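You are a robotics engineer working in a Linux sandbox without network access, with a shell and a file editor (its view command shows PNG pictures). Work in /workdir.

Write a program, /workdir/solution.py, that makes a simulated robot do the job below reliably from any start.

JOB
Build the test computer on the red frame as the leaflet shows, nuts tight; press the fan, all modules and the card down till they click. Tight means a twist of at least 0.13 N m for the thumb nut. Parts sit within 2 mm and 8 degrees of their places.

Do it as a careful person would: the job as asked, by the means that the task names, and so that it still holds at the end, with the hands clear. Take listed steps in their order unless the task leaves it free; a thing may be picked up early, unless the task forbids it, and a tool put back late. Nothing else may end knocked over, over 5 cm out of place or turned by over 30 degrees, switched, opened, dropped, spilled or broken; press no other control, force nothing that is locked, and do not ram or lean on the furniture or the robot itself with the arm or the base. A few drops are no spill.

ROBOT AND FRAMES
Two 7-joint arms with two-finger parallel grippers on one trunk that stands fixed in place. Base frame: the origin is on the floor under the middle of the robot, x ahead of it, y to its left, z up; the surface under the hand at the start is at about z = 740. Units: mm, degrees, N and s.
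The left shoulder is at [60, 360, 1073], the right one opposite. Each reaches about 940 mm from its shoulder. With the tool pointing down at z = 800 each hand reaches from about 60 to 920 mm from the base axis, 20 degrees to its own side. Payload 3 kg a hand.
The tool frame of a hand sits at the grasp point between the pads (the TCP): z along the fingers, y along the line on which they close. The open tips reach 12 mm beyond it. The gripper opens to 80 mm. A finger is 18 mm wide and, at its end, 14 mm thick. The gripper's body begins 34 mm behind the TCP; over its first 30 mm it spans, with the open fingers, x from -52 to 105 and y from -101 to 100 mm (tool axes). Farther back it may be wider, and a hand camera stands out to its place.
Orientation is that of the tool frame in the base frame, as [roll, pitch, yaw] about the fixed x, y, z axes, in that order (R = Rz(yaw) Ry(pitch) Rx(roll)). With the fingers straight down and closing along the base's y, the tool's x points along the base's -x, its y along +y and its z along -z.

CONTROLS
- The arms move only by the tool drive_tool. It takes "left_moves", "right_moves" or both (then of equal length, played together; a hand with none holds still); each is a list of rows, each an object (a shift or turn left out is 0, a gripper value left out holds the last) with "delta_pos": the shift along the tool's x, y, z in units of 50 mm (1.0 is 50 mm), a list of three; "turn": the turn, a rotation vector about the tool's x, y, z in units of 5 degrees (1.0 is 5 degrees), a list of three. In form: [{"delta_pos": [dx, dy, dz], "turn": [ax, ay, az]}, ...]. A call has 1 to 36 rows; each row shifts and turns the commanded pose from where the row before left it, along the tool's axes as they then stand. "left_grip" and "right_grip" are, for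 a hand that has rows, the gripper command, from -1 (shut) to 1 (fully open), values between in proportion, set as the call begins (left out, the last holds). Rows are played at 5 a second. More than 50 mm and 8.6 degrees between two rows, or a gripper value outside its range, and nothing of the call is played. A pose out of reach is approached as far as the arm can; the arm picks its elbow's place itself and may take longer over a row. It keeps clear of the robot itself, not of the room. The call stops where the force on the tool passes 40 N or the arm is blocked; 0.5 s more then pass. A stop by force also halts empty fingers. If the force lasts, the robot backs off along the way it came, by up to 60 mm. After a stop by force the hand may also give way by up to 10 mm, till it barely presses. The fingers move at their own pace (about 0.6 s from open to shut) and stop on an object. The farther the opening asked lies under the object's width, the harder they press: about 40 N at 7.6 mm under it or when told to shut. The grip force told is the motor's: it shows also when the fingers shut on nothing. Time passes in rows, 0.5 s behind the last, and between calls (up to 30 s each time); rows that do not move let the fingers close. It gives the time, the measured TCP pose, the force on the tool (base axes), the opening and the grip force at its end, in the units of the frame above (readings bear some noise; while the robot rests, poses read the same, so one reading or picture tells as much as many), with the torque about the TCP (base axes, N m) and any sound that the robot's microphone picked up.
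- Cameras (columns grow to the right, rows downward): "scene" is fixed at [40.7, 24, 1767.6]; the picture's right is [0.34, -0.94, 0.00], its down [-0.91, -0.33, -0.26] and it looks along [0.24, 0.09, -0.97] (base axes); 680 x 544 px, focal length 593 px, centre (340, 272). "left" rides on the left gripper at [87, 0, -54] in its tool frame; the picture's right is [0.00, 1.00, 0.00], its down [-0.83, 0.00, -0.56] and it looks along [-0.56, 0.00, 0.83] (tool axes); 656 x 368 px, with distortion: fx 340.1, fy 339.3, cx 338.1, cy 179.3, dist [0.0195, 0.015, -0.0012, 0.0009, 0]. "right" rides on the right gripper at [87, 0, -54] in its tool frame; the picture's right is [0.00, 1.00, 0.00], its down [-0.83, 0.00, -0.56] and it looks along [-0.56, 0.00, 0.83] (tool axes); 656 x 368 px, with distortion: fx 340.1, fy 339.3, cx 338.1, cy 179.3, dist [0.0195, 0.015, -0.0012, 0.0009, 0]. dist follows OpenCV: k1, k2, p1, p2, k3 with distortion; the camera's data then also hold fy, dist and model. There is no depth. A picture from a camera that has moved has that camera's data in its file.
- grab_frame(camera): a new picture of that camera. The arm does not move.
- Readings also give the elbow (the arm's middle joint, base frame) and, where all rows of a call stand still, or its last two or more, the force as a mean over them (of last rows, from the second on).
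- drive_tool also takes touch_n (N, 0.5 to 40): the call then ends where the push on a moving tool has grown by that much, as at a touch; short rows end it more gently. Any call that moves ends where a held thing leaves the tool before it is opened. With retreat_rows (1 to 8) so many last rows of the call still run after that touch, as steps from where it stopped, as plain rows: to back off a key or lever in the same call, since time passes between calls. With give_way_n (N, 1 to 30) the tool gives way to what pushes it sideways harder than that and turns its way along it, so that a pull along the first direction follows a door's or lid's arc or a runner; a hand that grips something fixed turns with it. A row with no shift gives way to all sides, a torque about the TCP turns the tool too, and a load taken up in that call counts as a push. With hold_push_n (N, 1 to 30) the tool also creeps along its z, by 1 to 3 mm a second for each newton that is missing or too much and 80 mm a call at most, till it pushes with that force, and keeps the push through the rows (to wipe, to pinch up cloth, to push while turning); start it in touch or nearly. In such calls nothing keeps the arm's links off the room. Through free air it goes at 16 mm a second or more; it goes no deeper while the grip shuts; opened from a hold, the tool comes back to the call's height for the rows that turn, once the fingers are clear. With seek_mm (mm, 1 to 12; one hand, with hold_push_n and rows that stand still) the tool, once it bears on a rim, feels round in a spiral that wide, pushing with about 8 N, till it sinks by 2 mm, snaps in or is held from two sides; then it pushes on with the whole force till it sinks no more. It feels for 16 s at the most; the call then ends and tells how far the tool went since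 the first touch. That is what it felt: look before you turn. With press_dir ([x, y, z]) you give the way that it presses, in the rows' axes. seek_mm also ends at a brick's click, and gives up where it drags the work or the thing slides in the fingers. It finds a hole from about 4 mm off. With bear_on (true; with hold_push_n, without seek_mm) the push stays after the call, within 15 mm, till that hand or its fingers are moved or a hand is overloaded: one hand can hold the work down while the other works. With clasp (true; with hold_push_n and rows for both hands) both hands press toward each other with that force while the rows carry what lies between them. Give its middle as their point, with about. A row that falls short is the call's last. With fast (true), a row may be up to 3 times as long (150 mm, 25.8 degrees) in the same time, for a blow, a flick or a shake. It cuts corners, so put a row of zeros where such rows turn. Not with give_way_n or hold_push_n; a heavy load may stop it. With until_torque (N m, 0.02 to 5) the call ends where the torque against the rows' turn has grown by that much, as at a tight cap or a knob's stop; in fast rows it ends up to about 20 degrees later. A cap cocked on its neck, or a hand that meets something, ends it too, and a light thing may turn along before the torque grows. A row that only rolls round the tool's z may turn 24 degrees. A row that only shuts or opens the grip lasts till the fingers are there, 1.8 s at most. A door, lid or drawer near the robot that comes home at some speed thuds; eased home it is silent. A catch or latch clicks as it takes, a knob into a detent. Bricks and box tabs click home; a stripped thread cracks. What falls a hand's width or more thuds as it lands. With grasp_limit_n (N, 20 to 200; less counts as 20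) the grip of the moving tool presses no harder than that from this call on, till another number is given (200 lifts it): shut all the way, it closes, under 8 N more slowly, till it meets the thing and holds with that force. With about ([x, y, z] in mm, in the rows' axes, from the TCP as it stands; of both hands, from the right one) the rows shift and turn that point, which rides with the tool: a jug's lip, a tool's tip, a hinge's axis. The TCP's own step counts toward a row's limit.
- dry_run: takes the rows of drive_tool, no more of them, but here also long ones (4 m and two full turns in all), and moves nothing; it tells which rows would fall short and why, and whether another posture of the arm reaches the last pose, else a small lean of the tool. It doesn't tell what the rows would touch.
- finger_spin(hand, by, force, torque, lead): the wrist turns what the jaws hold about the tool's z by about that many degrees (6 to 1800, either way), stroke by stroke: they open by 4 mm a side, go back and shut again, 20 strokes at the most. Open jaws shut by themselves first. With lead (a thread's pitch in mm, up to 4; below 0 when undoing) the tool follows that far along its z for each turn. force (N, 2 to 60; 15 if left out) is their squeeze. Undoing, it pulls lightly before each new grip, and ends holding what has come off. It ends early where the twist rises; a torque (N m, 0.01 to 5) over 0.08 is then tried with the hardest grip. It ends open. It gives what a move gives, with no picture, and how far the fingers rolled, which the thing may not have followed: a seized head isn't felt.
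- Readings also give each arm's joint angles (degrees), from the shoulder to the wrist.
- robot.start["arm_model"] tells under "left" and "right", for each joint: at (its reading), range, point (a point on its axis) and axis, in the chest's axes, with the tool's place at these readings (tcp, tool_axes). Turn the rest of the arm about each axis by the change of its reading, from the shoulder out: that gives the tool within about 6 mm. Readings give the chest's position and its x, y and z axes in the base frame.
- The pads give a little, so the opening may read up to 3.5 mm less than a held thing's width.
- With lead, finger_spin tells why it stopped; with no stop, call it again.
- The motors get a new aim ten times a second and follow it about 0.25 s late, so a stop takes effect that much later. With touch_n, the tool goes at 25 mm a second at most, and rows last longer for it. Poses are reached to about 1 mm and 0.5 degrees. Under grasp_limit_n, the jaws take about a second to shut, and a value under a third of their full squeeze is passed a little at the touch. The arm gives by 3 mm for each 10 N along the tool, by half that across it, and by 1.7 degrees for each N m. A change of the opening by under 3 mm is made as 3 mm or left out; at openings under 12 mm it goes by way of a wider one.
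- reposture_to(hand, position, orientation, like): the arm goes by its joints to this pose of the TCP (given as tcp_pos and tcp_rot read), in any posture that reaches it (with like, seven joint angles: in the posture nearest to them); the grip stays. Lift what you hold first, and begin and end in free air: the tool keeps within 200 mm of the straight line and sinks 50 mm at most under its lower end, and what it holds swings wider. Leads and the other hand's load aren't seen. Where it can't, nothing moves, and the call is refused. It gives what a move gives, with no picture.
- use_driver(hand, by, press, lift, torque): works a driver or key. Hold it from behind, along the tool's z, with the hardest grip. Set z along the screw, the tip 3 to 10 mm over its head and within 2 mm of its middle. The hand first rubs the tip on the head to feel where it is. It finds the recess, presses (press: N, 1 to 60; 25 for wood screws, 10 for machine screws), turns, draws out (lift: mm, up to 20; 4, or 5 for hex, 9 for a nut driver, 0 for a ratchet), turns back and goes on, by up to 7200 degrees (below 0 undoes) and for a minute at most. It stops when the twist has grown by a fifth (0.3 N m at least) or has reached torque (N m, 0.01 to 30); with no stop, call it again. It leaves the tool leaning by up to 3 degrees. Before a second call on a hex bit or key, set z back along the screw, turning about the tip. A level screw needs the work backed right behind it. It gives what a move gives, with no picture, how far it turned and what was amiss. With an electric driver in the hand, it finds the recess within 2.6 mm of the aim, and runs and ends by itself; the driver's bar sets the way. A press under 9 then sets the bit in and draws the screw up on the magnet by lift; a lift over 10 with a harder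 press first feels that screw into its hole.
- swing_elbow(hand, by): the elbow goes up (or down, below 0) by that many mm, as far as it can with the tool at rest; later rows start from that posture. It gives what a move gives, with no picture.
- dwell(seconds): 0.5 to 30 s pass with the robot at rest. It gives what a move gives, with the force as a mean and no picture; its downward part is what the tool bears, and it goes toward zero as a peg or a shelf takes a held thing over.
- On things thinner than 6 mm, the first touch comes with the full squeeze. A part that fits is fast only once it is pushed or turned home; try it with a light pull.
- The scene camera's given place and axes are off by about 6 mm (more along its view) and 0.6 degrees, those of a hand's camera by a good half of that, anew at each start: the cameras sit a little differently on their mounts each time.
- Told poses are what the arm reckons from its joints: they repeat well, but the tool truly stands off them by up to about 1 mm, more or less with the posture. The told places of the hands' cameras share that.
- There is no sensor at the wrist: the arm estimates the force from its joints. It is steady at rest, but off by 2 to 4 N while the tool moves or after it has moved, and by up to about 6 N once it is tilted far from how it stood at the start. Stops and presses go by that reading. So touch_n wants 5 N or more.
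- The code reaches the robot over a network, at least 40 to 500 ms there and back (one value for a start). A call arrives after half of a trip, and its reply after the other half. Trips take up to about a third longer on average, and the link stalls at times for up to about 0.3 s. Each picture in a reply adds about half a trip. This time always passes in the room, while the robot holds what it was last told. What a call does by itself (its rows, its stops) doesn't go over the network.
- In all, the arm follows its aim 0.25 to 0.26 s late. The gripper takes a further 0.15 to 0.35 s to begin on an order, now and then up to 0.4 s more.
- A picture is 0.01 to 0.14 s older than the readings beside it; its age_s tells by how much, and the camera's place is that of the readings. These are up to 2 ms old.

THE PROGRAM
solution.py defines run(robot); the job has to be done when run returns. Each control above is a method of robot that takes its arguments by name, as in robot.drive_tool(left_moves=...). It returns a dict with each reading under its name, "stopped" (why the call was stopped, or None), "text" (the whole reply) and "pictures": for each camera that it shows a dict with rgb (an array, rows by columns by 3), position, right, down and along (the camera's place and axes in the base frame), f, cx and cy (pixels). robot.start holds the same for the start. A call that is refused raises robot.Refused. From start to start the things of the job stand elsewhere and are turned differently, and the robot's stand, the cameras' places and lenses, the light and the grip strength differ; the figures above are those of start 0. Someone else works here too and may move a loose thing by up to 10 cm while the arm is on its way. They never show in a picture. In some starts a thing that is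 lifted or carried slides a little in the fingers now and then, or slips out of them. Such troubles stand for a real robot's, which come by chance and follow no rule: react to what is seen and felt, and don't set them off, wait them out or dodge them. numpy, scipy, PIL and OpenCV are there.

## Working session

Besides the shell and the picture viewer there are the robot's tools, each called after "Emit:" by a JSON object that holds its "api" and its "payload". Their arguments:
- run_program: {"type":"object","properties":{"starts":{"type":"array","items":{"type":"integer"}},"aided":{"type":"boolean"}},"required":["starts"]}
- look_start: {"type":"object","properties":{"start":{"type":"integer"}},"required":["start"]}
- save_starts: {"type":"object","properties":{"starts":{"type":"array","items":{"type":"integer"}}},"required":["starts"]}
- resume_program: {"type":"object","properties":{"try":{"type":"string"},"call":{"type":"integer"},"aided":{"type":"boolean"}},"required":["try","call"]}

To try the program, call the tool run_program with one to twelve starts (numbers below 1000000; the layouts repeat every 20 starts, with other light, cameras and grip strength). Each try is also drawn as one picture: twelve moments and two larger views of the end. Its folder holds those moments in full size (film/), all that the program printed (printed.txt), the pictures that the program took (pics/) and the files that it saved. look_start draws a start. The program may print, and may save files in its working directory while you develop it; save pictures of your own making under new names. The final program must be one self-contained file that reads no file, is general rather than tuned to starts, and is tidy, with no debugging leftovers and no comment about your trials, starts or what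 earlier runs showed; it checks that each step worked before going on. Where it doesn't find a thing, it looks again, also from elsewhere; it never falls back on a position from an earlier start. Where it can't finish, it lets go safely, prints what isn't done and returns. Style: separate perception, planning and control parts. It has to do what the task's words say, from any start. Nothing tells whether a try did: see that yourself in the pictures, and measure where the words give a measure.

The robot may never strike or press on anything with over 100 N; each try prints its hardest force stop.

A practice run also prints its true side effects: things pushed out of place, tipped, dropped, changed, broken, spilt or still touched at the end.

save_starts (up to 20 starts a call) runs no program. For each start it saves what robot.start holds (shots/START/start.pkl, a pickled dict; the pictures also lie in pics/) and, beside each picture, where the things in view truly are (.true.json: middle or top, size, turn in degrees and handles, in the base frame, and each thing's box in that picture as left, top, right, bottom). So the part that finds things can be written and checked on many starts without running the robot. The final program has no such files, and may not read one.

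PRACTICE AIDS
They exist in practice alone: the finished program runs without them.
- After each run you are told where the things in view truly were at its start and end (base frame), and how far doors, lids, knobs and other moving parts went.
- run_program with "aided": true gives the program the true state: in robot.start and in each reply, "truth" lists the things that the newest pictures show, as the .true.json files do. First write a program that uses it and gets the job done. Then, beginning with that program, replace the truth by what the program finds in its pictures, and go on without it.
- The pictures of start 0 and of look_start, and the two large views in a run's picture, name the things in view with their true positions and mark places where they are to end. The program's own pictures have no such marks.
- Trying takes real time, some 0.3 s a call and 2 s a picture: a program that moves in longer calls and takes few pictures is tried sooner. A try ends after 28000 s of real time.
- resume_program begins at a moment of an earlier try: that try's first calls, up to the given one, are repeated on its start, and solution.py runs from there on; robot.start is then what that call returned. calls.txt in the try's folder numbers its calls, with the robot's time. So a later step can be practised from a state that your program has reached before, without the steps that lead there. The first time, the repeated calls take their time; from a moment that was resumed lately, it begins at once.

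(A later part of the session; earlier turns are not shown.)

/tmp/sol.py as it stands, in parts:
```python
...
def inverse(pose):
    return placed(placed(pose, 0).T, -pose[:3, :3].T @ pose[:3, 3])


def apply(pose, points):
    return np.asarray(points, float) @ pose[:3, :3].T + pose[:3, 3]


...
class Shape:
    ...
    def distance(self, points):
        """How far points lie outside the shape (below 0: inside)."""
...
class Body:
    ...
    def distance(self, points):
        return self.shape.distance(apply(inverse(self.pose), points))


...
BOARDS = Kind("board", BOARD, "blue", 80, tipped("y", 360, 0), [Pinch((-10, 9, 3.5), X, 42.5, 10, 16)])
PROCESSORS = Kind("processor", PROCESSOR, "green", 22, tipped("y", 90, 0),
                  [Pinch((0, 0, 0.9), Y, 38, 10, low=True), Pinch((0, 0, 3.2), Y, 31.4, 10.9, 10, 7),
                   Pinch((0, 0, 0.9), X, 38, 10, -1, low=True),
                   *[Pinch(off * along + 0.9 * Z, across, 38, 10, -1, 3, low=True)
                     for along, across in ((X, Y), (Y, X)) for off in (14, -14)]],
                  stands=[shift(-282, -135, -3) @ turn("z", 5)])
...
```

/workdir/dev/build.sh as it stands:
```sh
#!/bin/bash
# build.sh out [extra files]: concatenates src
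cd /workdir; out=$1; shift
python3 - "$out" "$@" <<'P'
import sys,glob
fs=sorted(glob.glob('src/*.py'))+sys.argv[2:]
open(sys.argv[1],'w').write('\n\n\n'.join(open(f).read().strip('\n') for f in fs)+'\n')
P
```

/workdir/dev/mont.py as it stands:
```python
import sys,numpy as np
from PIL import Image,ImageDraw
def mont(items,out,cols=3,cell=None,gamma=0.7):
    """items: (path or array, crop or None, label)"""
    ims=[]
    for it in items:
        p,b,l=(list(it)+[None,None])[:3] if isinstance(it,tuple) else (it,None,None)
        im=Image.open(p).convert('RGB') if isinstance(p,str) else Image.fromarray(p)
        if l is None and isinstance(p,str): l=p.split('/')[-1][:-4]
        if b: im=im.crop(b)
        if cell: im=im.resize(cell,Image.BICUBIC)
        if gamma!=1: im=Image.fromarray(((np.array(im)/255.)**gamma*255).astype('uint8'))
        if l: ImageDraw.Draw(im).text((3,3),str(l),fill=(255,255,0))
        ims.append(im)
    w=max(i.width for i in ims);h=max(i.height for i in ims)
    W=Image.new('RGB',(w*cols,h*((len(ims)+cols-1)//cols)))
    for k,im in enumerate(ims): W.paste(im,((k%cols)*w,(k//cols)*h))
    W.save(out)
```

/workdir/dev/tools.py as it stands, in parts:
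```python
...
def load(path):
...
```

```bash
cd /workdir && cat src/60_arm.py
```

```text
# ----------------------------------------------------------------------------
# Control, first part: one arm with its gripper and camera, and its travels
# ----------------------------------------------------------------------------

PARKING = {"left": placed(DOWN, (330, 620, 1030)), "right": placed(DOWN, (330, -620, 1030))}
DRIFT = 0.2  # how far the tool slides away from the shoulder for each mm by which it is pressed down


class Trouble(Exception):
    """Something did not go as planned."""


class Refusal(Trouble):
    """The robot has refused a call."""


class Astray(Trouble):
    """The frame is not where it was."""


class Lost(Trouble):
    """A part is not where it was thought to be; it should be sought round there, and round any further points."""

    def __init__(self, message, part, *points):
        super().__init__(f"the {part.kind.name} {message}")
        self.part, self.points = part, [part.middle, *points]


def rows_between(start, goal, stride):
    """Rows along the straight line from one pose to another."""
    step = difference(goal, start)
    poses = poses_between(start, goal, int(max(np.linalg.norm(step[:3]) / stride, np.linalg.norm(step[3:]) / 7)) + 1)
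    moves = [inverse(a) @ b for a, b in zip(poses, poses[1:])]
    return [{"delta_pos": (move[:3, 3] / 50).tolist(), "turn": (rotation_vector(move) / 5).tolist()} for move in moves]


class Arm:
    def __init__(self, robot, side, readings):
        self.robot, self.side, self.readings = robot, side, readings
        chest = frame_from(*readings["chest axes"][1:], readings["chest position"])
        self.kinematics = Kinematics(readings["arm_model"][side], chest)
        self.inward = 1 if side == "right" else -1  # the sense of a yaw toward the other arm
        self.lens = Lens()
        self.mount = inverse(self.pose) @ Shot(readings["pictures"][side], self.lens).told
        self.held = self.pinch = None  # the part in the fingers, posed in the tool's axes, and how it is held
        self.home = None  # where the held part can be put back
        self.parked = self.short = False  # whether it is out of the way, and whether its last rows were out of reach
        self.barred = []  # poses that it has failed to reach
        self.firm = self.examined = False  # whether the held part's pose is known, and borne out from the side
        self.clicked = False
        self.idle = np.zeros(3)  # the force that was read just before the held part touched down

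    def reading(self, name):
        return np.array(self.readings[f"{self.side}_{name}"], float)

    @property
    def pose(self):
        pose = shift(*self.reading("tcp_pos"))
        pose[:3, :3] = Rotation.from_euler("xyz", self.reading("tcp_rot"), degrees=True).as_matrix()
        return pose

    @property
    def angles(self):
        return self.reading("joint angles")

    @property
    def roll_to_middle(self):
        """The roll of the tool that brings the last joint to the middle of its range."""
        return self.kinematics.sense * ((self.kinematics.low + self.kinematics.high) / 2 - self.angles)[6]

    @property
    def gap(self):
        return float(self.reading("finger_gap"))

    @property
    def load(self):
        return (self.reading("force") - self.idle)[2]

    @property
    def grip(self):
        return Grip(self.pinch, inverse(self.held.pose), 0)

    def call(self, control, **arguments):
        try:
            reply = getattr(self.robot, control)(**arguments)
        except self.robot.Refused as refusal:
            raise Refusal(f"{control} was refused: {refusal}") from refusal
        self.readings.update(reply)
        self.clicked |= any(line.startswith("heard") and ("snap" in line or "click" in line)
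                            for line in reply["text"].splitlines())
        if self.held and "left the tool" in str(reply["stopped"]):
            self.lose()
        return reply

    def lose(self):
        part, self.held, self.pinch = Part(self.held.kind, self.pose @ self.held.pose), None, None
        raise Lost("is no longer in the hand", part, self.home[:3, 3])

    def drive(self, rows, gap=None, **options):
        """Plays rows, and tells whether nothing stopped them."""
        if gap is not None:
            options[f"{self.side}_grip"] = float(np.clip(gap / 40 - 1, -1, 1))
        for i in range(0, len(rows), 36):
            reply = self.call("drive_tool", **{f"{self.side}_moves": rows[i:i + 36]}, **options)
            self.short = "out of reach" in reply["text"]
            if reply["stopped"] or self.short:
                return False
        return True

    def rows_to(self, goal, stride=40.0):
        return rows_between(self.pose, goal, stride)

    def glide(self, goal, stride=40.0, **options):
        """Goes straight toward a pose, and tells whether nothing stopped the tool."""
        return self.drive(self.rows_to(goal, stride) + [{}], **options)

    def move(self, goal, stride=40.0, **options):
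        """Goes straight to a pose through what should be free air."""
        if np.linalg.norm(difference(goal, self.pose)) < 2 and options.get("gap") is None:
            return
        for _ in range(2):
            if not self.glide(goal, stride, **options):
                break
            if np.linalg.norm(difference(goal, self.pose)) < 6:
                return
        self.barred += [goal] * self.short
        raise Trouble(f"the {self.side} hand was stopped on its way")

    def settle(self, goal, within=0.35):
        """Corrects the pose in small steps, as the joints stick a little."""
        lever = np.radians(self.held.shape.radius if self.held else 10)
        for _ in range(8):
            error = difference(goal, self.pose)
            across = np.hypot(np.linalg.norm(error[:2]), lever * error[5])
            if across < within and abs(error[2]) < 1.0 and np.linalg.norm(error[3:]) < 0.6:
                return
            large = np.linalg.norm(error[:3]) > 1.5 or np.linalg.norm(error[3:]) > 1.0
            self.glide(nudged(self.pose, error * (1.0 if large else 0.6)))
            within += 0.04

    def touch_down(self, depth, force):
        """Goes straight down till the tool meets this force, by depth at the most."""
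        self.idle = self.reading("force")
        self.drive(self.rows_to(raised(self.pose, -depth), 2.0), touch_n=force)

    def lean(self, plumb, down):
        """One small step under load, which also takes back the drift and the tilt that the load brings.

        The tool gives way to what guides a held part, unless that is a thin one, which would topple.
        """
        error, force = 0.7 * difference(plumb, self.pose), (self.reading("force") - self.idle)[:2]
        give = 0.12 * (force - np.clip(force, -2, 2)) if self.held and not self.held.kind.thin else 0
        drift = DRIFT * down * unit((self.pose[:3, 3] - self.kinematics.shoulder)[:2]) * (self.load > 4)
        aside = np.clip(error[:2] + give, -1, 1) - drift
        return self.drive(self.rows_to(nudged(self.pose, np.r_[aside, -down, error[3:]])) + [{}, {}])

    def bear(self, force, limit):
        """Presses down ever harder toward a pose, till this force is read, a click is heard, or the tool is there."""
        for _ in range(16):
            missing = force - self.reading("force")[2]
            if self.clicked or missing < 1 or self.pose[2, 3] < limit[2, 3]:
                return
            if not self.lean(limit, np.clip(0.3 * missing, 0.8, 2.5)):
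                return

    def rock(self, force, limit, ways):
        """Bears on a part while swaying to either side and back, which frees it where it jams, till it clicks."""
        self.bear(force, limit)
        for way, steps in itertools.product(ways, (3, -6, 3)):
            if self.clicked or self.pose[2, 3] < limit[2, 3]:
                return
            row = {"delta_pos": (np.sign(steps) * 0.8 / 50 * way @ self.pose[:3, :3]).tolist()}
            self.drive([row, {}, {}] * abs(steps))
            self.bear(force, placed(limit, (*self.pose[:2, 3], limit[2, 3])))

    def relieve(self, plumb=None):
        """Comes up in small steps till the tool barely presses."""
        plumb = self.pose if plumb is None else plumb
        for _ in range(8):
            if self.load < 4.5 or not self.lean(plumb, -min(0.3 * self.load, 2.5)):
                return

    def haul(self, way, force, length):
        """Keeps up a pull till the tool has come this far, and tells whether it has within some minutes."""
        start = self.pose
        for _ in range(80):
            missing = force + (self.reading("force") - self.idle) @ way
            if (self.pose - start)[:3, 3] @ way > length:
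                return True
            if missing > 2.5:
                self.drive([{"delta_pos": (min(0.2 * missing, 2.5) / 50 * way @ self.pose[:3, :3]).tolist()}, {}, {}])
            else:
                self.call("dwell", seconds=8)
        return False

    def swing(self, goal):
        """Goes by the joints to a pose in free air, ending in its best posture; tells whether there was a way."""
        try:
            reply = self.call("reposture_to", hand=self.side, position=goal[:3, 3].tolist(),
                              orientation=Rotation.from_matrix(goal[:3, :3]).as_euler("xyz", degrees=True).tolist(),
                              like=self.kinematics.posture(goal)[0].tolist())
        except Refusal:
            return False
        if reply["stopped"]:
            raise Trouble(f"the {self.side} arm was stopped in its swing")
        return True

    def trail(self, goal):
        """Goes by rows along the way of a swing, and swings as soon as that is not refused; tells whether it arrived."""
        end = self.kinematics.posture(goal)[0]
        for share in (0.25, 0.5, 1):
            count = int(share * np.abs(end - self.angles).max() / 4) + 2
            way = np.linspace(self.angles, self.angles + share * (end - self.angles), count)
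            poses = [self.pose, *map(self.kinematics.tool_at, way[1:])]
            self.drive([row for a, b in zip(poses, poses[1:]) for row in rows_between(a, b, 30)] + [{}], touch_n=25)
            if self.swing(goal):
                return True
        return np.linalg.norm(difference(goal, self.pose)) < 20

    def set_gap(self, gap):
        self.drive([{}], gap=gap)

    def let_go(self, gap):
        self.set_gap(gap)
        self.held = self.pinch = None

    def look(self):
        """A shot whose camera is tied to the TCP's reading, so that both share the arm's error."""
        shot = Shot(self.call("grab_frame", camera=self.side)["pictures"][self.side], self.lens)
        shot.tool = placed(shot.told @ inverse(self.mount), self.pose[:3, 3])
        shot.told = shot.tool @ self.mount
        shot.riders = [Body(fingers(round(self.gap)), shot.tool)]
        return shot


class Pilot:
    """Takes one hand at a time from place to place, with the other out of its way."""

    def __init__(self, navigator):
        self.navigator = navigator

    def go(self, arm, goal, gap=None):
        for other in self.navigator.arms:
            if other is not arm:
                self.park(other)
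        self.travel(arm, goal, gap)

    def park(self, arm):
        if not arm.parked:
            self.travel(arm, PARKING[arm.side])
            arm.parked = True

    def travel(self, arm, goal, gap=None):
        arm.parked = False
        if not self.navigator.straight(arm, goal):
            arm.move(self.navigator.perch(arm, arm.pose))
            perch = self.navigator.perch(arm, goal)
            if not (self.swing(arm, perch) or self.swing_outside(arm, perch) or self.trail(arm, perch)):
                arm.barred.append(goal)
                raise Trouble(f"the {arm.side} arm found no way")
        arm.move(goal, gap=gap)

    def swing(self, arm, goal):
        return any(all(arm.swing(station) for station in route) for route in self.navigator.routes(arm, goal))

    def swing_outside(self, arm, goal):
        """Where a swing near the trunk is refused, it is made farther out."""
        start, end = self.navigator.porch(arm, arm.pose), self.navigator.porch(arm, goal)
        arm.move(start)
        if not self.swing(arm, end):
            return False
        arm.move(goal)
        return True

    def trail(self, arm, goal):
        route = next(self.navigator.routes(arm, goal), None)
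        return route is not None and all(arm.swing(station) or arm.trail(station) for station in route)
```

```bash
cd /workdir && cut -c1-170 runs/051_start225/log.txt | head -90; ls dev/x_*; tail -5 runs/052_start225/printed.txt | cut -c1-300
```

```text
 139  253  === step 4 board real 245
 143  258   base frame 0.81 [ 0.3 -0.   0.1 -0.1] total [-0.8  1.   0.9 -0.4]
 145  260   base frame 0.73 [-0.  -0.  -0.1 -0. ] total [-0.9  1.   0.8 -0.4]
 145  260   take board [483.5 388.3 772. ] t1 left cost 0.4 lean 1 open 55  
 149  265   reloc board 0.63 [-0.2 -0.1 -0.1 -0.2  0.1  0.1] t1 TRUE[-0.3 -0.2  0.2] t1 y-14.0
 151  269   reloc board 0.48 [ 0.  -0.   0.1  0.   0.  -0. ] t1 TRUE[-0.4 -0.2  0.1] t1 y-14.0
 155  276   closed gap 41.8 [-0.1  0.4  0.2] F [-0.1 -2.9 -1.8]
 160  283   held 0.53 [-0.4 -0.1 -0.3 -0.1 -0.7 -0.4] [-9.7  9.9 13.4]  
 162  286   held 0.52 [ 0.1  0.1 -0.1  0.1 -0.   0. ] [-9.7 10.1 13.2]  
 168  295   touch_down 1 left 11.3 (0.1 0.2|-0.0 -0.5 -0.07)  -> left 0.4 (-0.4 -0.2|-0.0 -0.1 0.03) F[-0.7 -2.2 -4.1] gap 41.8
 172  300   base frame 0.64 [ 0.2 -0.3  0.  -0.1] total [-0.7  0.7  0.8 -0.5]
 172  300   sits True 0.60 [0.  0.2 0.2] t0.1 TRUE[-0.8  0.6 -0.1] t0 y-91.0
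 177  311  base board 0.72 [ 0.2  0.6 -0.7 -0.3] total [-0.6  1.3  0.2 -0.8]
 180  317  anchor 14.6 [-2.8 -4.9  0.5]
 180  317  grip 5.2455278285238975 51 [  0.  -14.    0.9] 0.0
 183  323  reloc processor 0.62 [ 1.1  1.1  0.6  0.6  0.8 -1.2] t2 TRUE[-0.2 -0.1 -0.2] t2 y-163.0
 185  326  reloc processor 0.68 [-0.   0.3 -0.4 -1.1 -0.2  0.3] t2 TRUE[-0.2 -0.4  0.2] t2 y-163.0
 188  332  closed gap 36.2 [-0.  -0.  -0.3] F [ 0.5 -0.6 -1.3]
 189  332  closed [521.8 239.1 777.9] [ 0.5 -0.6 -1.3] [-0.   0.4 -0.1] R [-2.6 -5.5  0.2] gap 36.2 [([526.0, 129.0, 785.0], -91.0, 0), ([526.0, 224.0, 770.0], -163.0, 3)
 205  380  creep 0 [521.4 250.7 778.5] [  1.4 -14.2  -0.7] [-0.2  0.5 -0.3] R [-2.3 11.6 -0.4] gap 36.2 [([525.0, 136.0, 785.0], -91.0, 0), ([526.0, 235.0, 771.0], -164.0
 215  422  creep 1 [521.8 263.1 777.9] [ 0.3 -0.1  1.3] [-0.1  0.1 -0.1] R [-2.4  6.6 -0.5] gap 36.2 [([525.0, 133.0, 785.0], -91.0, 0), ([526.0, 247.0, 770.0], -163.0, 1
 231  471  creep 2 [522.5 297.3 777.3] [-0.9 -1.6 -0.2] [ 0.1 -0.  -0.1] R [-1.4  5.4 -0.7] gap 36.2 [([525.0, 132.0, 785.0], -91.0, 0), ([527.0, 281.0, 769.0], -163.0, 1
 247  520  creep 3 [523.4 331.7 776.9] [ 1.2 -0.9  0.3] [ 0.   0.2 -0. ] R [-1.7  3.8  0.7] gap 36.2 [([525.0, 132.0, 785.0], -91.0, 0), ([528.0, 315.0, 769.0], -163.0, 1
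 263  570  creep 4 [524.6 365.9 776.3] [ 0.1 -2.8 -1.7] [ 0.3  0.  -0.2] R [-2.   3.1  0.5] gap 36.2 [([525.0, 131.0, 785.0], -91.0, 0), ([529.0, 350.0, 768.0], -163.0, 1
 279  619  creep 5 [525.3 400.4 776. ] [ 0.  -1.2 -0.9] [ 0.   0.1 -0.1] R [-1.1  2.6 -0.5] gap 36.2 [([525.0, 131.0, 785.0], -91.0, 0), ([530.0, 384.0, 768.0], -163.0, 1
 295  668  creep 6 [526.8 434.3 775.3] [-1.1 -1.5 -0.7] [ 0.1 -0.2 -0.1] R [-1.1  1.8  0.3] gap 36.2 [([525.0, 130.0, 785.0], -91.0, 0), ([531.0, 418.0, 767.0], -163.0, 1
 311  717  creep 7 [527.4 468.8 774.4] [-0.3 -1.2 -3.6] [ 0.1 -0.1 -0.1] R [-1.9  1.7 -0.5] gap 36.2 [([526.0, 130.0, 785.0], -91.0, 0), ([532.0, 452.0, 766.0], -163.0, 1
 313  719    at 3 [527.5 468.6 775.4] [-0.4 -1.  -1.4] [ 0.  -0.1 -0. ] R [-2.1  1.3  1.1] gap 36.2 [([526.0, 130.0, 785.0], -91.0, 0), ([531.0, 452.0, 767.0], -166.0, 1)
 315  722    at -6 [527.9 469.2 775.1] [-2.  -1.8 -0.1] [ 0.  -0.2 -0.2] R [-2.   1.3  1. ] gap 36.2 [([526.0, 130.0, 785.0], -91.0, 0), ([533.0, 453.0, 767.0], -160.0, 1
 317  724    at 3 [528.  469.4 775. ] [-0.1 -2.7  0.2] [ 0.1  0.1 -0.1] R [-1.1  1.6  0.3] gap 36.2 [([526.0, 130.0, 785.0], -91.0, 0), ([532.0, 453.0, 767.0], -163.0, 1)
 322  730  wiggle 2 3 [527.5 479.  774.6] [ 0.  -2.5 -1. ] [ 0.1  0.  -0.1] R [-1.7  1.7 -0.5] gap 36.2 [([526.0, 130.0, 785.0], -91.0, 0), ([532.0, 463.0, 766.0], -163.0
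 330  741  wiggle 2 3 [527.9 488.7 774.4] [-0.2 -2.1 -2. ] [ 0.2  0.1 -0.1] R [-0.9  1.1  0.3] gap 36.2 [([526.0, 130.0, 785.0], -91.0, 0), ([532.0, 472.0, 766.0], -162.0
 338  752  wiggle 2 3 [528.6 498.9 773.9] [ 1.  -1.6 -0.1] [ 0.2  0.1 -0.2] R [-0.8  0.8  0.3] gap 36.2 [([526.0, 130.0, 785.0], -91.0, 0), ([533.0, 482.0, 766.0], -162.0
 340  755    at 6 [528.7 499.2 773.9] [-0.9 -0.6 -1.8] [ 0.1  0.1 -0.2] R [-2.   0.8  0.8] gap 36.2 [([526.0, 130.0, 785.0], -91.0, 0), ([532.0, 482.0, 766.0], -168.0, 1)
 342  760    at -12 [528.7 499.3 773.9] [ 1.3  0.2 -1.4] [-0.1  0.2 -0.2] R [-1.8  0.6  1. ] gap 36.2 [([526.0, 130.0, 785.0], -91.0, 0), ([535.0, 483.0, 766.0], -157.0, 
 344  762    at 6 [528.7 499.5 774.5] [ 0.8 -1.1 -2.6] [ 0.1  0.2 -0.1] R [-0.7  0.9 -0.5] gap 36.2 [([526.0, 130.0, 785.0], -91.0, 0), ([533.0, 483.0, 766.0], -163.0, 1)
 349  768  wiggle 2 6 [528.4 508.7 774.2] [-0.4 -0.9 -2.7] [ 0.   0.1 -0.1] R [-0.6  0.9 -0.5] gap 36.2 [([526.0, 130.0, 785.0], -91.0, 0), ([533.0, 492.0, 766.0], -163.0
 357  782  wiggle 2 6 [528.5 518.2 773.7] [ 1.  -2.3 -2.3] [ 0.3  0.1 -0.1] R [-0.7  0.4  0.4] gap 36.2 [([526.0, 130.0, 785.0], -91.0, 0), ([533.0, 502.0, 765.0], -162.0
 365  797  wiggle 2 6 [529.5 528.2 773.6] [-0.7 -0.9 -1.9] [ 0.   0.  -0.1] R [-0.6  0.5 -0.5] gap 36.2 [([526.0, 130.0, 785.0], -91.0, 0), ([534.0, 512.0, 765.0], -163.0
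 367  799    at 4 [528.9 528.8 773.4] [-0.9 -1.4 -2.2] [ 0.1 -0.  -0.1] R [-1.6 -0.3  0.9] gap 36.2 [([526.0, 130.0, 785.0], -91.0, 0), ([534.0, 512.0, 765.0], -162.0, 2)
 369  802    at -8 [529.  528.2 774.4] [ 1.3 -2.3 -4.4] [ 0.2  0.1 -0.1] R [-1.6  0.1  1. ] gap 36.2 [([526.0, 130.0, 785.0], -91.0, 0), ([533.0, 511.0, 766.0], -163.0, 5
 371  804    at 4 [529.  528.3 774. ] [ 0.9 -2.6 -3.7] [ 0.3  0.1 -0.1] R [-1.5  0.1 -0.5] gap 36.2 [([526.0, 130.0, 785.0], -91.0, 0), ([533.0, 512.0, 766.0], -163.0, 2)
 376  809  wiggle 0 4 [528.8 538.1 773.3] [ 1.1 -3.1 -0.7] [ 0.3  0.1 -0.2] R [-0.4  0.4 -0.6] gap 36.2 [([526.0, 130.0, 785.0], -91.0, 0), ([533.0, 521.0, 765.0], -163.0
 384  821  wiggle 0 4 [530.1 547.8 774.4] [-0.2 -1.5 -0.1] [ 0.2  0.  -0.1] R [-1.3 -0.1  0.4] gap 36.2 [([526.0, 130.0, 785.0], -91.0, 0), ([534.0, 531.0, 766.0], -163.0
 392  833  wiggle 0 4 [530.1 557.9 773.9] [-0.4  0.5 -3.5] [-0.1  0.1 -0.2] R [-1.6 -0.2  0.8] gap 36.2 [([526.0, 130.0, 785.0], -91.0, 0), ([534.0, 541.0, 766.0], -163.0
 394  836    at 6 [530.2 557.8 774.4] [-0.5 -1.4 -1.3] [ 0.2  0.1 -0.2] R [-1.3 -0.4 -0.5] gap 36.2 [([526.0, 130.0, 785.0], -91.0, 0), ([534.0, 540.0, 768.0], -163.0, 7)
 396  840    at -12 [530.5 558.  773.8] [-0.2 -1.5 -2. ] [ 0.2  0.1 -0.1] R [-1.4  0.1 -0.6] gap 36.2 [([526.0, 130.0, 785.0], -91.0, 0), ([534.0, 542.0, 764.0], -163.0, 
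 398  843    at 6 [530.3 558.4 773.6] [ 0.8 -1.7 -2.3] [ 0.1  0.1 -0.1] R [-0.5 -0.3 -0.6] gap 36.2 [([526.0, 130.0, 785.0], -91.0, 0), ([534.0, 542.0, 765.0], -163.0, 5)
 403  848  wiggle 1 6 [530.5 567.7 774. ] [ 0.6 -1.6 -0.1] [ 0.1  0.1 -0.1] R [-0.6 -0.1 -0.6] gap 36.2 [([526.0, 130.0, 785.0], -91.0, 0), ([534.0, 551.0, 766.0], -163.0
 411  863  wiggle 1 6 [530.4 578.2 773.8] [ 1.8 -1.6 -1.2] [ 0.1  0.3 -0.1] R [-0.7 -0.4  0.2] gap 36.2 [([526.0, 130.0, 785.0], -91.0, 0), ([534.0, 561.0, 766.0], -163.0
 419  878  wiggle 1 6 [530.4 588.2 773.9] [ 2.1 -0.8 -0.5] [ 0.1  0.3 -0.2] R [-1.4 -0.4 -0.7] gap 36.2 [([526.0, 130.0, 785.0], -91.0, 0), ([534.0, 571.0, 766.0], -163.0
dev/x_common.py
dev/x_drop.py
dev/x_ends.py
dev/x_out.py
dev/x_press.py
dev/x_sweep.py
dev/x_trail.py
```

```bash
cd /workdir && cat src/56_grasping.py
```

```text
# ----------------------------------------------------------------------------
# Planning, third part: how a part gets from where it lies to its seat
# ----------------------------------------------------------------------------

ON_ITS_SIDE = 20  # the cost of each quarter turn by which a part that is set down still has to be righted


class Grip:
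    """A pinch with the tool's pose in the part's axes, which keeps clear of the ground by being lifted."""

    def __init__(self, pinch, pose, cost, lift=0.0):
        self.pinch, self.pose, self.cost, self.lift = pinch, pose, cost, lift
        self.openings = [min(max(pinch.width + spare, 13), WIDEST) for spare in (13, 6)]
        self.release = min(max(pinch.width + 2.5, 12.5), WIDEST)


def grips(part):
    """The grips from above on a part as it lies, the best first."""
    found, twists = [], [turn("y", tilt) @ turn("z", flip) for tilt in np.arange(-180, 180, 7.5) for flip in (0, 180)]
    for pinch, twist in itertools.product(part.kind.pinches, twists):
        tool = backed(part.pose @ pinch.pose @ twist, pinch.depth)
        if tool[2, 2] < -0.67 and abs(tool[2, 1]) < 0.45:
            lean, upward = lean_of(tool), unit(UP - tool[:3, 1] * tool[2, 1])
            askew = min(angle_between(tool[:3, 2], sense * axis) for axis in part.pose[:3, :3].T for sense in (1, -1))
            leeway = max(lean / 9, askew / 6.5 * part.kind.thin, np.linalg.norm(part.pose[2, :3] * pinch.leeway))
            for lift in np.arange(0, 1.6 + leeway + pinch.low, 1.5) if askew < 4 or not pinch.square else ():
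                pose = inverse(part.pose) @ shift(*lift * upward) @ tool
                found.append(Grip(pinch, pose, pinch.cost + 0.4 * lift + (lean / 25) ** 2 + 4 * tool[2, 1] ** 2, lift))
    return sorted(found, key=lambda grip: grip.cost)


def righting(kind, grip):
    """The cost and the tool's pitch for setting a part down as upright as it can be left.

    A round part may be let go while it still leans, as it then tips over by itself.
    """
    best, hand = (np.inf, None), np.r_[finger_cloud(round(grip.openings[1])), PALM_CLOUD + (0, 0, 3)]
    for pitch in np.arange(-45, 48, 3.75):
        tool = turn("y", pitch) @ DOWN
        part = Part(kind, tool @ inverse(grip.pose))
        part.pose = part.upturned
        quarters = round(part.tilt / 90) * kind.round
        lean = part.slope if kind.thin else abs(part.tilt - 90 * quarters)
        cost = ON_ITS_SIDE * quarters + 12 * kind.thin + (lean / 8) ** 2
        if cost < best[0] and lean < (21 if kind.round else 8):
            if apply(tool, hand)[:, 2].min() > part.cloud[:, 2].min() + 0.5:
                best = cost, pitch
    return best


def ways_down(part):
    """The grips with which a part can be set down, each with the cost and the tool's pitch for that."""
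    options = [(*righting(part.kind, grip), grip) for grip in grips(part)
               if abs((part.pose @ grip.pose)[2, 1]) < 0.15 or not part.kind.round or abs(part.tilt - 90) > 70]
    return sorted((option for option in options if option[0] < np.inf), key=lambda option: option[0] + option[2].cost)


class Plan:
    """Who takes a part with which grip and opening, and where it is to go.

    It goes to its seat, or else to a pose on the mat (rest), or else to a pose in the air (meeting), where the
    other hand goes on by a second plan.
    """

    def __init__(self, cost, arm=None, grip=None, opening=None, rest=None, meeting=None, second=None):
        self.cost, self.arm, self.grip, self.opening = cost, arm, grip, opening
        self.rest, self.meeting, self.second = rest, meeting, second


class Planner:
    def __init__(self, navigator):
        self.scene, self.arms, self.strain = navigator.scene, navigator.arms, navigator.strain
        self.failed = []  # arms and tool poses with which a part could not be taken

    @staticmethod
    def crowding(tool, gap, obstacles, least=0.3):
        """From 0 for a hand with room to infinity for one that would touch something."""
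        free = hand_room(tool, gap, obstacles)
        return np.inf if free < least else 0.8 * max(2 - free, 0) + 0.1 * max(6 - free, 0)

    def taking(self, arm, part, grip, obstacles=None):
        """The cost of taking a part, and the opening to come with."""
        tool, obstacles = part.pose @ grip.pose, obstacles or self.scene.obstacles(part)
        closing = hand_room(tool, grip.pinch.width, obstacles)
        if closing < 0.2:
            return np.inf, None
        cost = grip.cost + 2 * max(1.5 - closing, 0) + self.strain(arm, tool) + 0.7 * arm.parked
        for other, pose in self.failed:
            step = difference(tool, pose)
            cost += (np.linalg.norm(step[:3]) < 20) * (3 * (other is arm) + 2 * (np.linalg.norm(step[3:]) < 20))
        if cost < np.inf:
            cost += 0.5 * self.strain(arm, backed(tool, HOVER))
        if cost < np.inf and hand_room(tool, grip.openings[1], [part]) > 0.3:
            crowding, opening = min((self.crowding(tool, opening, obstacles) + extra, opening)
                                    for opening, extra in zip(grip.openings, (0, 0.8)))
            if crowding < np.inf and all(hand_room(backed(tool, back), opening, obstacles) > 1 for back in (25, HOVER)):
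                return cost + crowding, opening
        return np.inf, None

    def seating(self, arm, grip, step, start=None, part=None, slack=0):
        """The cost of putting a part in its seat, and the turn in which it goes there."""
        seat, options = self.scene.seat(step), []
        for alike in step.kind.alike:
            tool = seat @ alike @ grip.pose
            lean = angle_between(tool[:3, 2], -seat[:3, 2])
            if lean <= grip.pinch.lean + slack * (grip.pinch.lean > 0):
                twist = 0 if start is None else np.linalg.norm(difference(tool, start)[3:]) / 200
                spin = angle_between(alike[:3, 2], UP)  # only the cell can be, and it is best kept as it stood
                options.append(((lean / (30 if step.kind is CELLS else 12)) ** 2 + twist + spin / 2, alike, tool))
        best = np.inf, None
        for cost, alike, tool in sorted(options, key=lambda option: option[0]):
            if cost < best[0]:
                cost += self.strain(arm, tool)
            if cost < best[0] - 0.2:
                cost += self.crowding(tool, grip.pinch.width - 1, self.scene.obstacles(part), -0.5)
            if cost < best[0] - 0.2 and self.strain(arm, raised(tool, HOVER)) < np.inf:
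                best = cost, alike
        turning = self.strain(arm, seat @ shift(z=15) @ turn("z", 90) @ DOWN) if step.fastening == "screw" else 0
        return best[0] + turning, best[1]

    def plan(self, part, step):
        """The best way to get a part into its seat, or a step nearer to it."""
        if part.kind is CELLS and part.slope < 45:
            return self.lift_cell(part, step)
        best = self.direct(part, step)
        if best.cost > 12 and part.kind.thin:
            best = min(best, self.hand_over(part, step), key=lambda plan: plan.cost)
        if best.cost > (25 if part.kind.thin else 12):
            best = min(best, self.set_down(part, step), key=lambda plan: plan.cost)
        return best

    def lift_cell(self, part, step):
        """A lying cell is the same all round, so it is given the spin in which it is best handed over."""
        options, start = [], part.pose
        for angle in range(0, 360, 20):
            part.pose = start @ cell_spin(angle)
            options.append((self.hand_over(part, step, min([plan.cost for plan, _ in options], default=np.inf)), part.pose))
        plan, part.pose = min(options, key=lambda option: option[0].cost)
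        return plan

    def direct(self, part, step):
        best = Plan(np.inf)
        usable = [grip for grip in grips(part)
                  if min(lean_of(alike @ grip.pose) for alike in part.kind.alike) <= grip.pinch.lean]
        for tried, grip in enumerate(usable):
            if grip.cost + 0.02 * tried >= best.cost - 0.3:
                break
            for arm in self.arms:
                cost, opening = self.taking(arm, part, grip)
                if cost < best.cost - 0.2:
                    cost += self.seating(arm, grip, step, part.pose @ grip.pose, part)[0]
                    best = min(best, Plan(cost, arm, grip, opening), key=lambda plan: plan.cost)
        return best

    def regrip(self, arm, part):
        """How to take hold of a part in its seat, to turn it."""
        best, obstacles = Plan(np.inf), self.scene.obstacles(part)
        for grip in grips(part):
            if grip.pinch.cost == 0 and lean_of(grip.pose) <= min(grip.pinch.lean, 8):
                tool, opening = part.pose @ grip.pose, grip.openings[1]
                if hand_room(tool, opening, obstacles) < 0.3:
                    opening = grip.pinch.width + 2.5
                cost = grip.cost + self.strain(arm, tool) + np.linalg.norm(difference(tool, arm.pose)[3:]) / 100
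                cost += self.crowding(tool, opening, obstacles, -1.5)
                best = min(best, Plan(cost, arm, grip, opening), key=lambda plan: plan.cost)
        return best

    def pressing(self, arm, part):
        """The best pose for shut fingertips that lie across the top of a part in its seat."""
        obstacles, top = self.scene.obstacles(part), part.pose @ shift(z=part.shape.bounds[1, 2] + TIPS)
        return min((top @ turn("z", yaw) @ DOWN for yaw in (90, -90, 60, -60, 120, -120)),
                   key=lambda tool: self.strain(arm, tool) + self.crowding(tool, 0, obstacles, -1)
                   + np.linalg.norm(difference(tool, arm.pose)[3:]) / 200)

    def free_places(self, part):
        """Places on the mat with room for a part, the best first."""
        points = apply(self.scene.mat.pose, [(x, y, -10) for x in range(-300, 361, 15) for y in range(-170, 101, 15)])
        obstacles = self.scene.obstacles(part, self.scene.mat)
        size = part.shape.radius if part.kind.round else np.median(np.diff(part.shape.bounds, axis=0)) / 2
        free = np.min([body.distance(points + (0, 0, z)) for body in obstacles for z in (8, 30)], 0) - size
        edge = np.min([points[:, :2] - points[:, :2].min(0), points[:, :2].max(0) - points[:, :2]], (0, 2))
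        reach = np.array([np.linalg.norm((points - arm.kinematics.shoulder)[:, :2], axis=1) for arm in self.arms])
        usable = (free > 14) & (edge + 8 > size) & ((reach > 340) & (reach < 680)).any(0)
        order = np.argsort(np.linalg.norm(points - part.middle, axis=1) / 15 - np.minimum(free, 50))
        places = []
        for point in points[order][usable[order]]:
            if len(places) < 8 and all(np.linalg.norm(point - other) > 50 for other in places):
                places.append(point)
        return places

    def resting(self, arm, part, grip, pitch, places, sequel=lambda rest: 0):
        """The cost of setting a part down, with that of what is to follow, and its pose as it is let go."""
        best, obstacles = (np.inf, None), self.scene.obstacles(part)
        for rank, point in enumerate(places):
            for yaw in yaws(30):
                rest = Part(part.kind, yaw @ turn("y", pitch) @ DOWN @ inverse(grip.pose))
                rest.pose = shift(*point - (*rest.middle[:2], rest.cloud[:, 2].min())) @ rest.pose
                tool = rest.pose @ grip.pose
                cost = 0.3 * rank + self.strain(arm, tool)
                if cost < best[0] - 0.3 and room(rest.cloud, self.scene.obstacles(part, self.scene.mat)) < 6:
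                    continue
                if cost < best[0] - 0.3:
                    cost += self.crowding(tool, grip.openings[1], obstacles) + self.strain(arm, raised(tool, HOVER))
                if cost < best[0] - 0.3:
                    best = min(best, (cost + sequel(rest), rest.pose), key=lambda entry: entry[0])
            if best[0] < 0.3 * rank + 3:
                break
        return best

    def way_back(self, arm):
        """A pose in which the held part can be let go."""
        kind, grip = arm.held.kind, arm.grip
        for pose in [self.scene.free_stand(kind), arm.home] if edge_on(arm.held) else [arm.home]:
            tool = pose @ grip.pose
            if self.strain(arm, tool) + self.crowding(tool, grip.openings[1], self.scene.obstacles(), -1) < np.inf:
                return pose
        part = Part(kind, arm.home)
        return self.resting(arm, part, grip, righting(part.kind, grip)[1] or 0, self.free_places(part))[1]

    def onward(self, part, step, stance):
        """Arms and grips that bring a part on from the way it rests, each with the cost of what follows."""
        if part.kind.thin:
            return [(giver, grip, second.cost) for giver, taker in itertools.permutations(self.arms)
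                    for second in self.seconds(taker, part, step) if lean_of(second.grip.pose) < 1
                    for grip in grips(stance)[:90] if self.closeness(grip, second.grip) < 4]
        if stance.tilt > 45:
            return [(arm, grip, max(cost % ON_ITS_SIDE + grip.cost - 8, 0)) for cost, _, grip in ways_down(stance)
                    for arm in self.arms if cost < ON_ITS_SIDE * round(stance.tilt / 90)]
        tops = [grip for grip in grips(stance) if grip.pinch.lean > 0][:12]
        seatings = [min(self.seating(arm, grip, step, part=part)[0] for grip in tops[:2]) for arm in self.arms]
        return [(arm, grip, cost) for grip in tops for arm, cost in zip(self.arms, seatings)]

    def sequel(self, part, step):
        """A function that tells how hard it is to go on with a part once it has been set down in some pose."""
        ways = {}

        def cost_after(rest):
            later = Part(part.kind, rest.pose)
            later.pose = settled(later, self.scene)
            stance = tuple(np.round(later.pose[2, :3]))
            if stance not in ways:
                ways[stance] = self.onward(part, step, later)
            for arm, grip, more in ways[stance]:
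                cost = more + self.taking(arm, later, grip, self.scene.obstacles(part))[0] - grip.cost
                if cost < 8:
                    return cost / 2
            return np.inf

        return cost_after

    def set_down(self, part, step):
        """A way to put a part on the mat, where it is more upright or easier to reach."""
        best, places, sequel = Plan(np.inf), self.free_places(part), self.sequel(part, step)
        for cost, pitch, grip in ways_down(part) if places else ():
            if 6 + cost + grip.cost >= best.cost - 4:
                break
            for arm in self.arms:
                taking, opening = self.taking(arm, part, grip)
                if 6 + cost + taking < best.cost - 2:
                    more, rest = self.resting(arm, part, grip, pitch, places, sequel)
                    best = min(best, Plan(6 + cost + taking + more, arm, grip, opening, rest), key=lambda plan: plan.cost)
        return best

    def seconds(self, taker, part, step):
        """Plans for an arm to take a part by its top from the other hand and to seat it, the best first."""
        plans = [Plan(grip.cost + self.seating(taker, grip, step, part=part)[0], taker, grip, grip.openings[0])
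                 for grip in grips(Part(part.kind, np.eye(4)))
                 if lean_of(grip.pose) <= grip.pinch.lean and grip.cost < grip.pinch.cost + 0.4]
        return sorted((plan for plan in plans if plan.cost < np.inf), key=lambda plan: plan.cost)

    def hand_over(self, part, step, limit=np.inf):
        """A way for one hand to lift a thin part and for the other to take it by its top, if it costs less than limit."""
        best = Plan(limit)
        for giver, taker in itertools.permutations(self.arms):
            seconds = None
            for grip in grips(part):
                if 8 + grip.cost >= best.cost - 1:
                    break
                taking, opening = self.taking(giver, part, grip)
                if 8 + taking >= best.cost - 1:
                    continue
                seconds = self.seconds(taker, part, step) if seconds is None else seconds
                for second in seconds:
                    cost = 8 + taking + second.cost
                    if cost < best.cost - 0.5:
                        cost += self.closeness(grip, second.grip)
                    if cost < best.cost - 0.5:
                        more, meeting = self.meeting(giver, grip, taker, second.grip)
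                        if cost + more < best.cost:
                            best = Plan(cost + more, giver, grip, opening, meeting=meeting, second=second)
        return best if best.arm else Plan(np.inf)

    @staticmethod
    def closeness(first, second):
        """From 0 for two hands on one part that keep well apart to infinity, also as one comes and the other goes."""
        least = 6
        for coming, going, gap in ((0, 0, first.pinch.width), (20, 0, first.pinch.width), (HOVER, 0, first.pinch.width),
                                   (0, 20, first.openings[1]), (0, HOVER, first.openings[1])):
            least = min(least, hand_room(backed(second.pose, coming), second.openings[0],
                                         hand_bodies(backed(first.pose, going), gap)))
            if least < 1.5:
                return np.inf
        return 6 - least

    def meeting(self, giver, first, taker, second):
        """The cost of the best pose in the air for a part that both hands hold, each leaning in from its own side."""
        a, b = first.pose[:3, 2], second.pose[:3, 2]
        across = unit(taker.kinematics.shoulder - giver.kinematics.shoulder)
        middle = (giver.kinematics.shoulder + taker.kinematics.shoulder) / 2
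        upright = frame_from(across, -UP, (0, 0, 0)) @ inverse(frame_from(a - b, a + b, first.pose[:3, 3]))
        best = np.inf, None
        for ahead, yaw, roll, pitch in itertools.product((400, 330), (0, -25, 25), (0, -18, 18), (0, -25, 25)):
            pose = shift(middle[0] + ahead, middle[1], CARRYING_HEIGHT + 50) @ turn([roll, pitch, yaw]) @ upright
            cost = (abs(yaw) + abs(roll) + abs(pitch)) / 60
            for (arm, grip), back in itertools.product(((giver, first), (taker, second)), (0, 2 * HOVER)):
                if cost < best[0]:
                    cost += 0.5 * self.strain(arm, backed(pose @ grip.pose, back))
            if cost < best[0] and min(hand_room(pose @ grip.pose, 20, self.scene.obstacles()) for grip in (first, second)) > 7:
                best = cost, pose
        return best
```

```bash
cd /workdir && cat > /tmp/t4.py <<'EOF'
from tools import *
for r in ('053_start305/state04','051_start225/state04'):
    i,c,sc,_,_=load(r)
    b=[p for p in sc.loose if p.kind is BOARDS][0];p=[p for p in sc.loose if p.kind is PROCESSORS][0]
    print(r,b.distance(p.cloud).min(),p.distance(b.cloud).min(),apply(inverse(b.pose),p.middle),p.tilt,p.score)
for r in sorted(glob.glob('/workdir/runs/053*/state04.pk')):
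    i,c,sc,_,_=load(r)
    b=[p for p in sc.loose if p.kind is BOARDS]
    if b: print(r[-22:],[(p.kind.name,round(float(b[0].distance(p.cloud).min()),1)) for p in sc.loose if p is not b[0] and b[0].distance(p.cloud).min()<6])
EOF
dev/py /tmp/t4.py; grep -n "processor" shots/5/pics/*.true.json | head -3 | cut -c1-200; python3 - <<'EOF'
import json,glob
for f in sorted(glob.glob('/workdir/shots/5/pics/*.true.json')):
    j=json.load(open(f))
    for t in (j if isinstance(j,list) else j.get('things',[])):
        if 'processor' in t['name'] or 'board' in t['name']: print(f[-22:],{k:v for k,v in t.items() if k in('name','centre','yaw','tilt','size')})
EOF
```

```text
053_start305/state04 -0.23355230804825178 -1.5405645954900369 [-94.71  -1.48  -2.63] 0.13034163032272647 0.6496103473446152
051_start225/state04 -0.7092598506113519 -1.3715520631430078 [-94.47  -1.65  -2.1 ] 1.5306283822173208 0.7541518025797953
53_start300/state04.pk []
53_start301/state04.pk []
53_start302/state04.pk []
53_start303/state04.pk []
53_start305/state04.pk [('processor', -0.2)]
53_start306/state04.pk []
53_start307/state04.pk []
53_start309/state04.pk []
53_start311/state04.pk []
53_start315/state04.pk []
53_start317/state04.pk []
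shots/5/pics/000_left.true.json:1:{"time_s": 0.0, "things": [{"name": "nylon spacer", "centre": [399.0, 122.0, 754.0], "size": [12.0, 12.0, 12.0], "yaw": -44.0, "tilt": 0, "foot_top_z": [748.0, 760.0]
shots/5/pics/000_right.true.json:1:{"time_s": 0.0, "things": [{"name": "nylon spacer", "centre": [399.0, 122.0, 754.0], "size": [12.0, 12.0, 12.0], "yaw": -44.0, "tilt": 0, "foot_top_z": [748.0, 760.0
shots/5/pics/000_scene.true.json:1:{"time_s": 0.0, "things": [{"name": "nylon spacer", "centre": [399.0, 122.0, 754.0], "size": [12.0, 12.0, 12.0], "yaw": -44.0, "tilt": 0, "foot_top_z": [748.0, 760.0
ics/000_left.true.json {'name': 'blue main board', 'centre': [483.0, 388.0, 772.0], 'size': [170.0, 170.0, 30.0], 'yaw': -14.0, 'tilt': 1}
ics/000_left.true.json {'name': 'processor', 'centre': [391.0, 410.0, 758.0], 'size': [38.0, 38.0, 5.0], 'yaw': -85.0, 'tilt': 4}
cs/000_right.true.json {'name': 'blue main board', 'centre': [483.0, 388.0, 772.0], 'size': [170.0, 170.0, 30.0], 'yaw': -14.0, 'tilt': 1}
cs/000_right.true.json {'name': 'processor', 'centre': [391.0, 410.0, 758.0], 'size': [38.0, 38.0, 5.0], 'yaw': -85.0, 'tilt': 4}
cs/000_scene.true.json {'name': 'blue main board', 'centre': [483.0, 388.0, 772.0], 'size': [170.0, 170.0, 30.0], 'yaw': -14.0, 'tilt': 1}
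cs/000_scene.true.json {'name': 'processor', 'centre': [391.0, 410.0, 758.0], 'size': [38.0, 38.0, 5.0], 'yaw': -85.0, 'tilt': 4}
```

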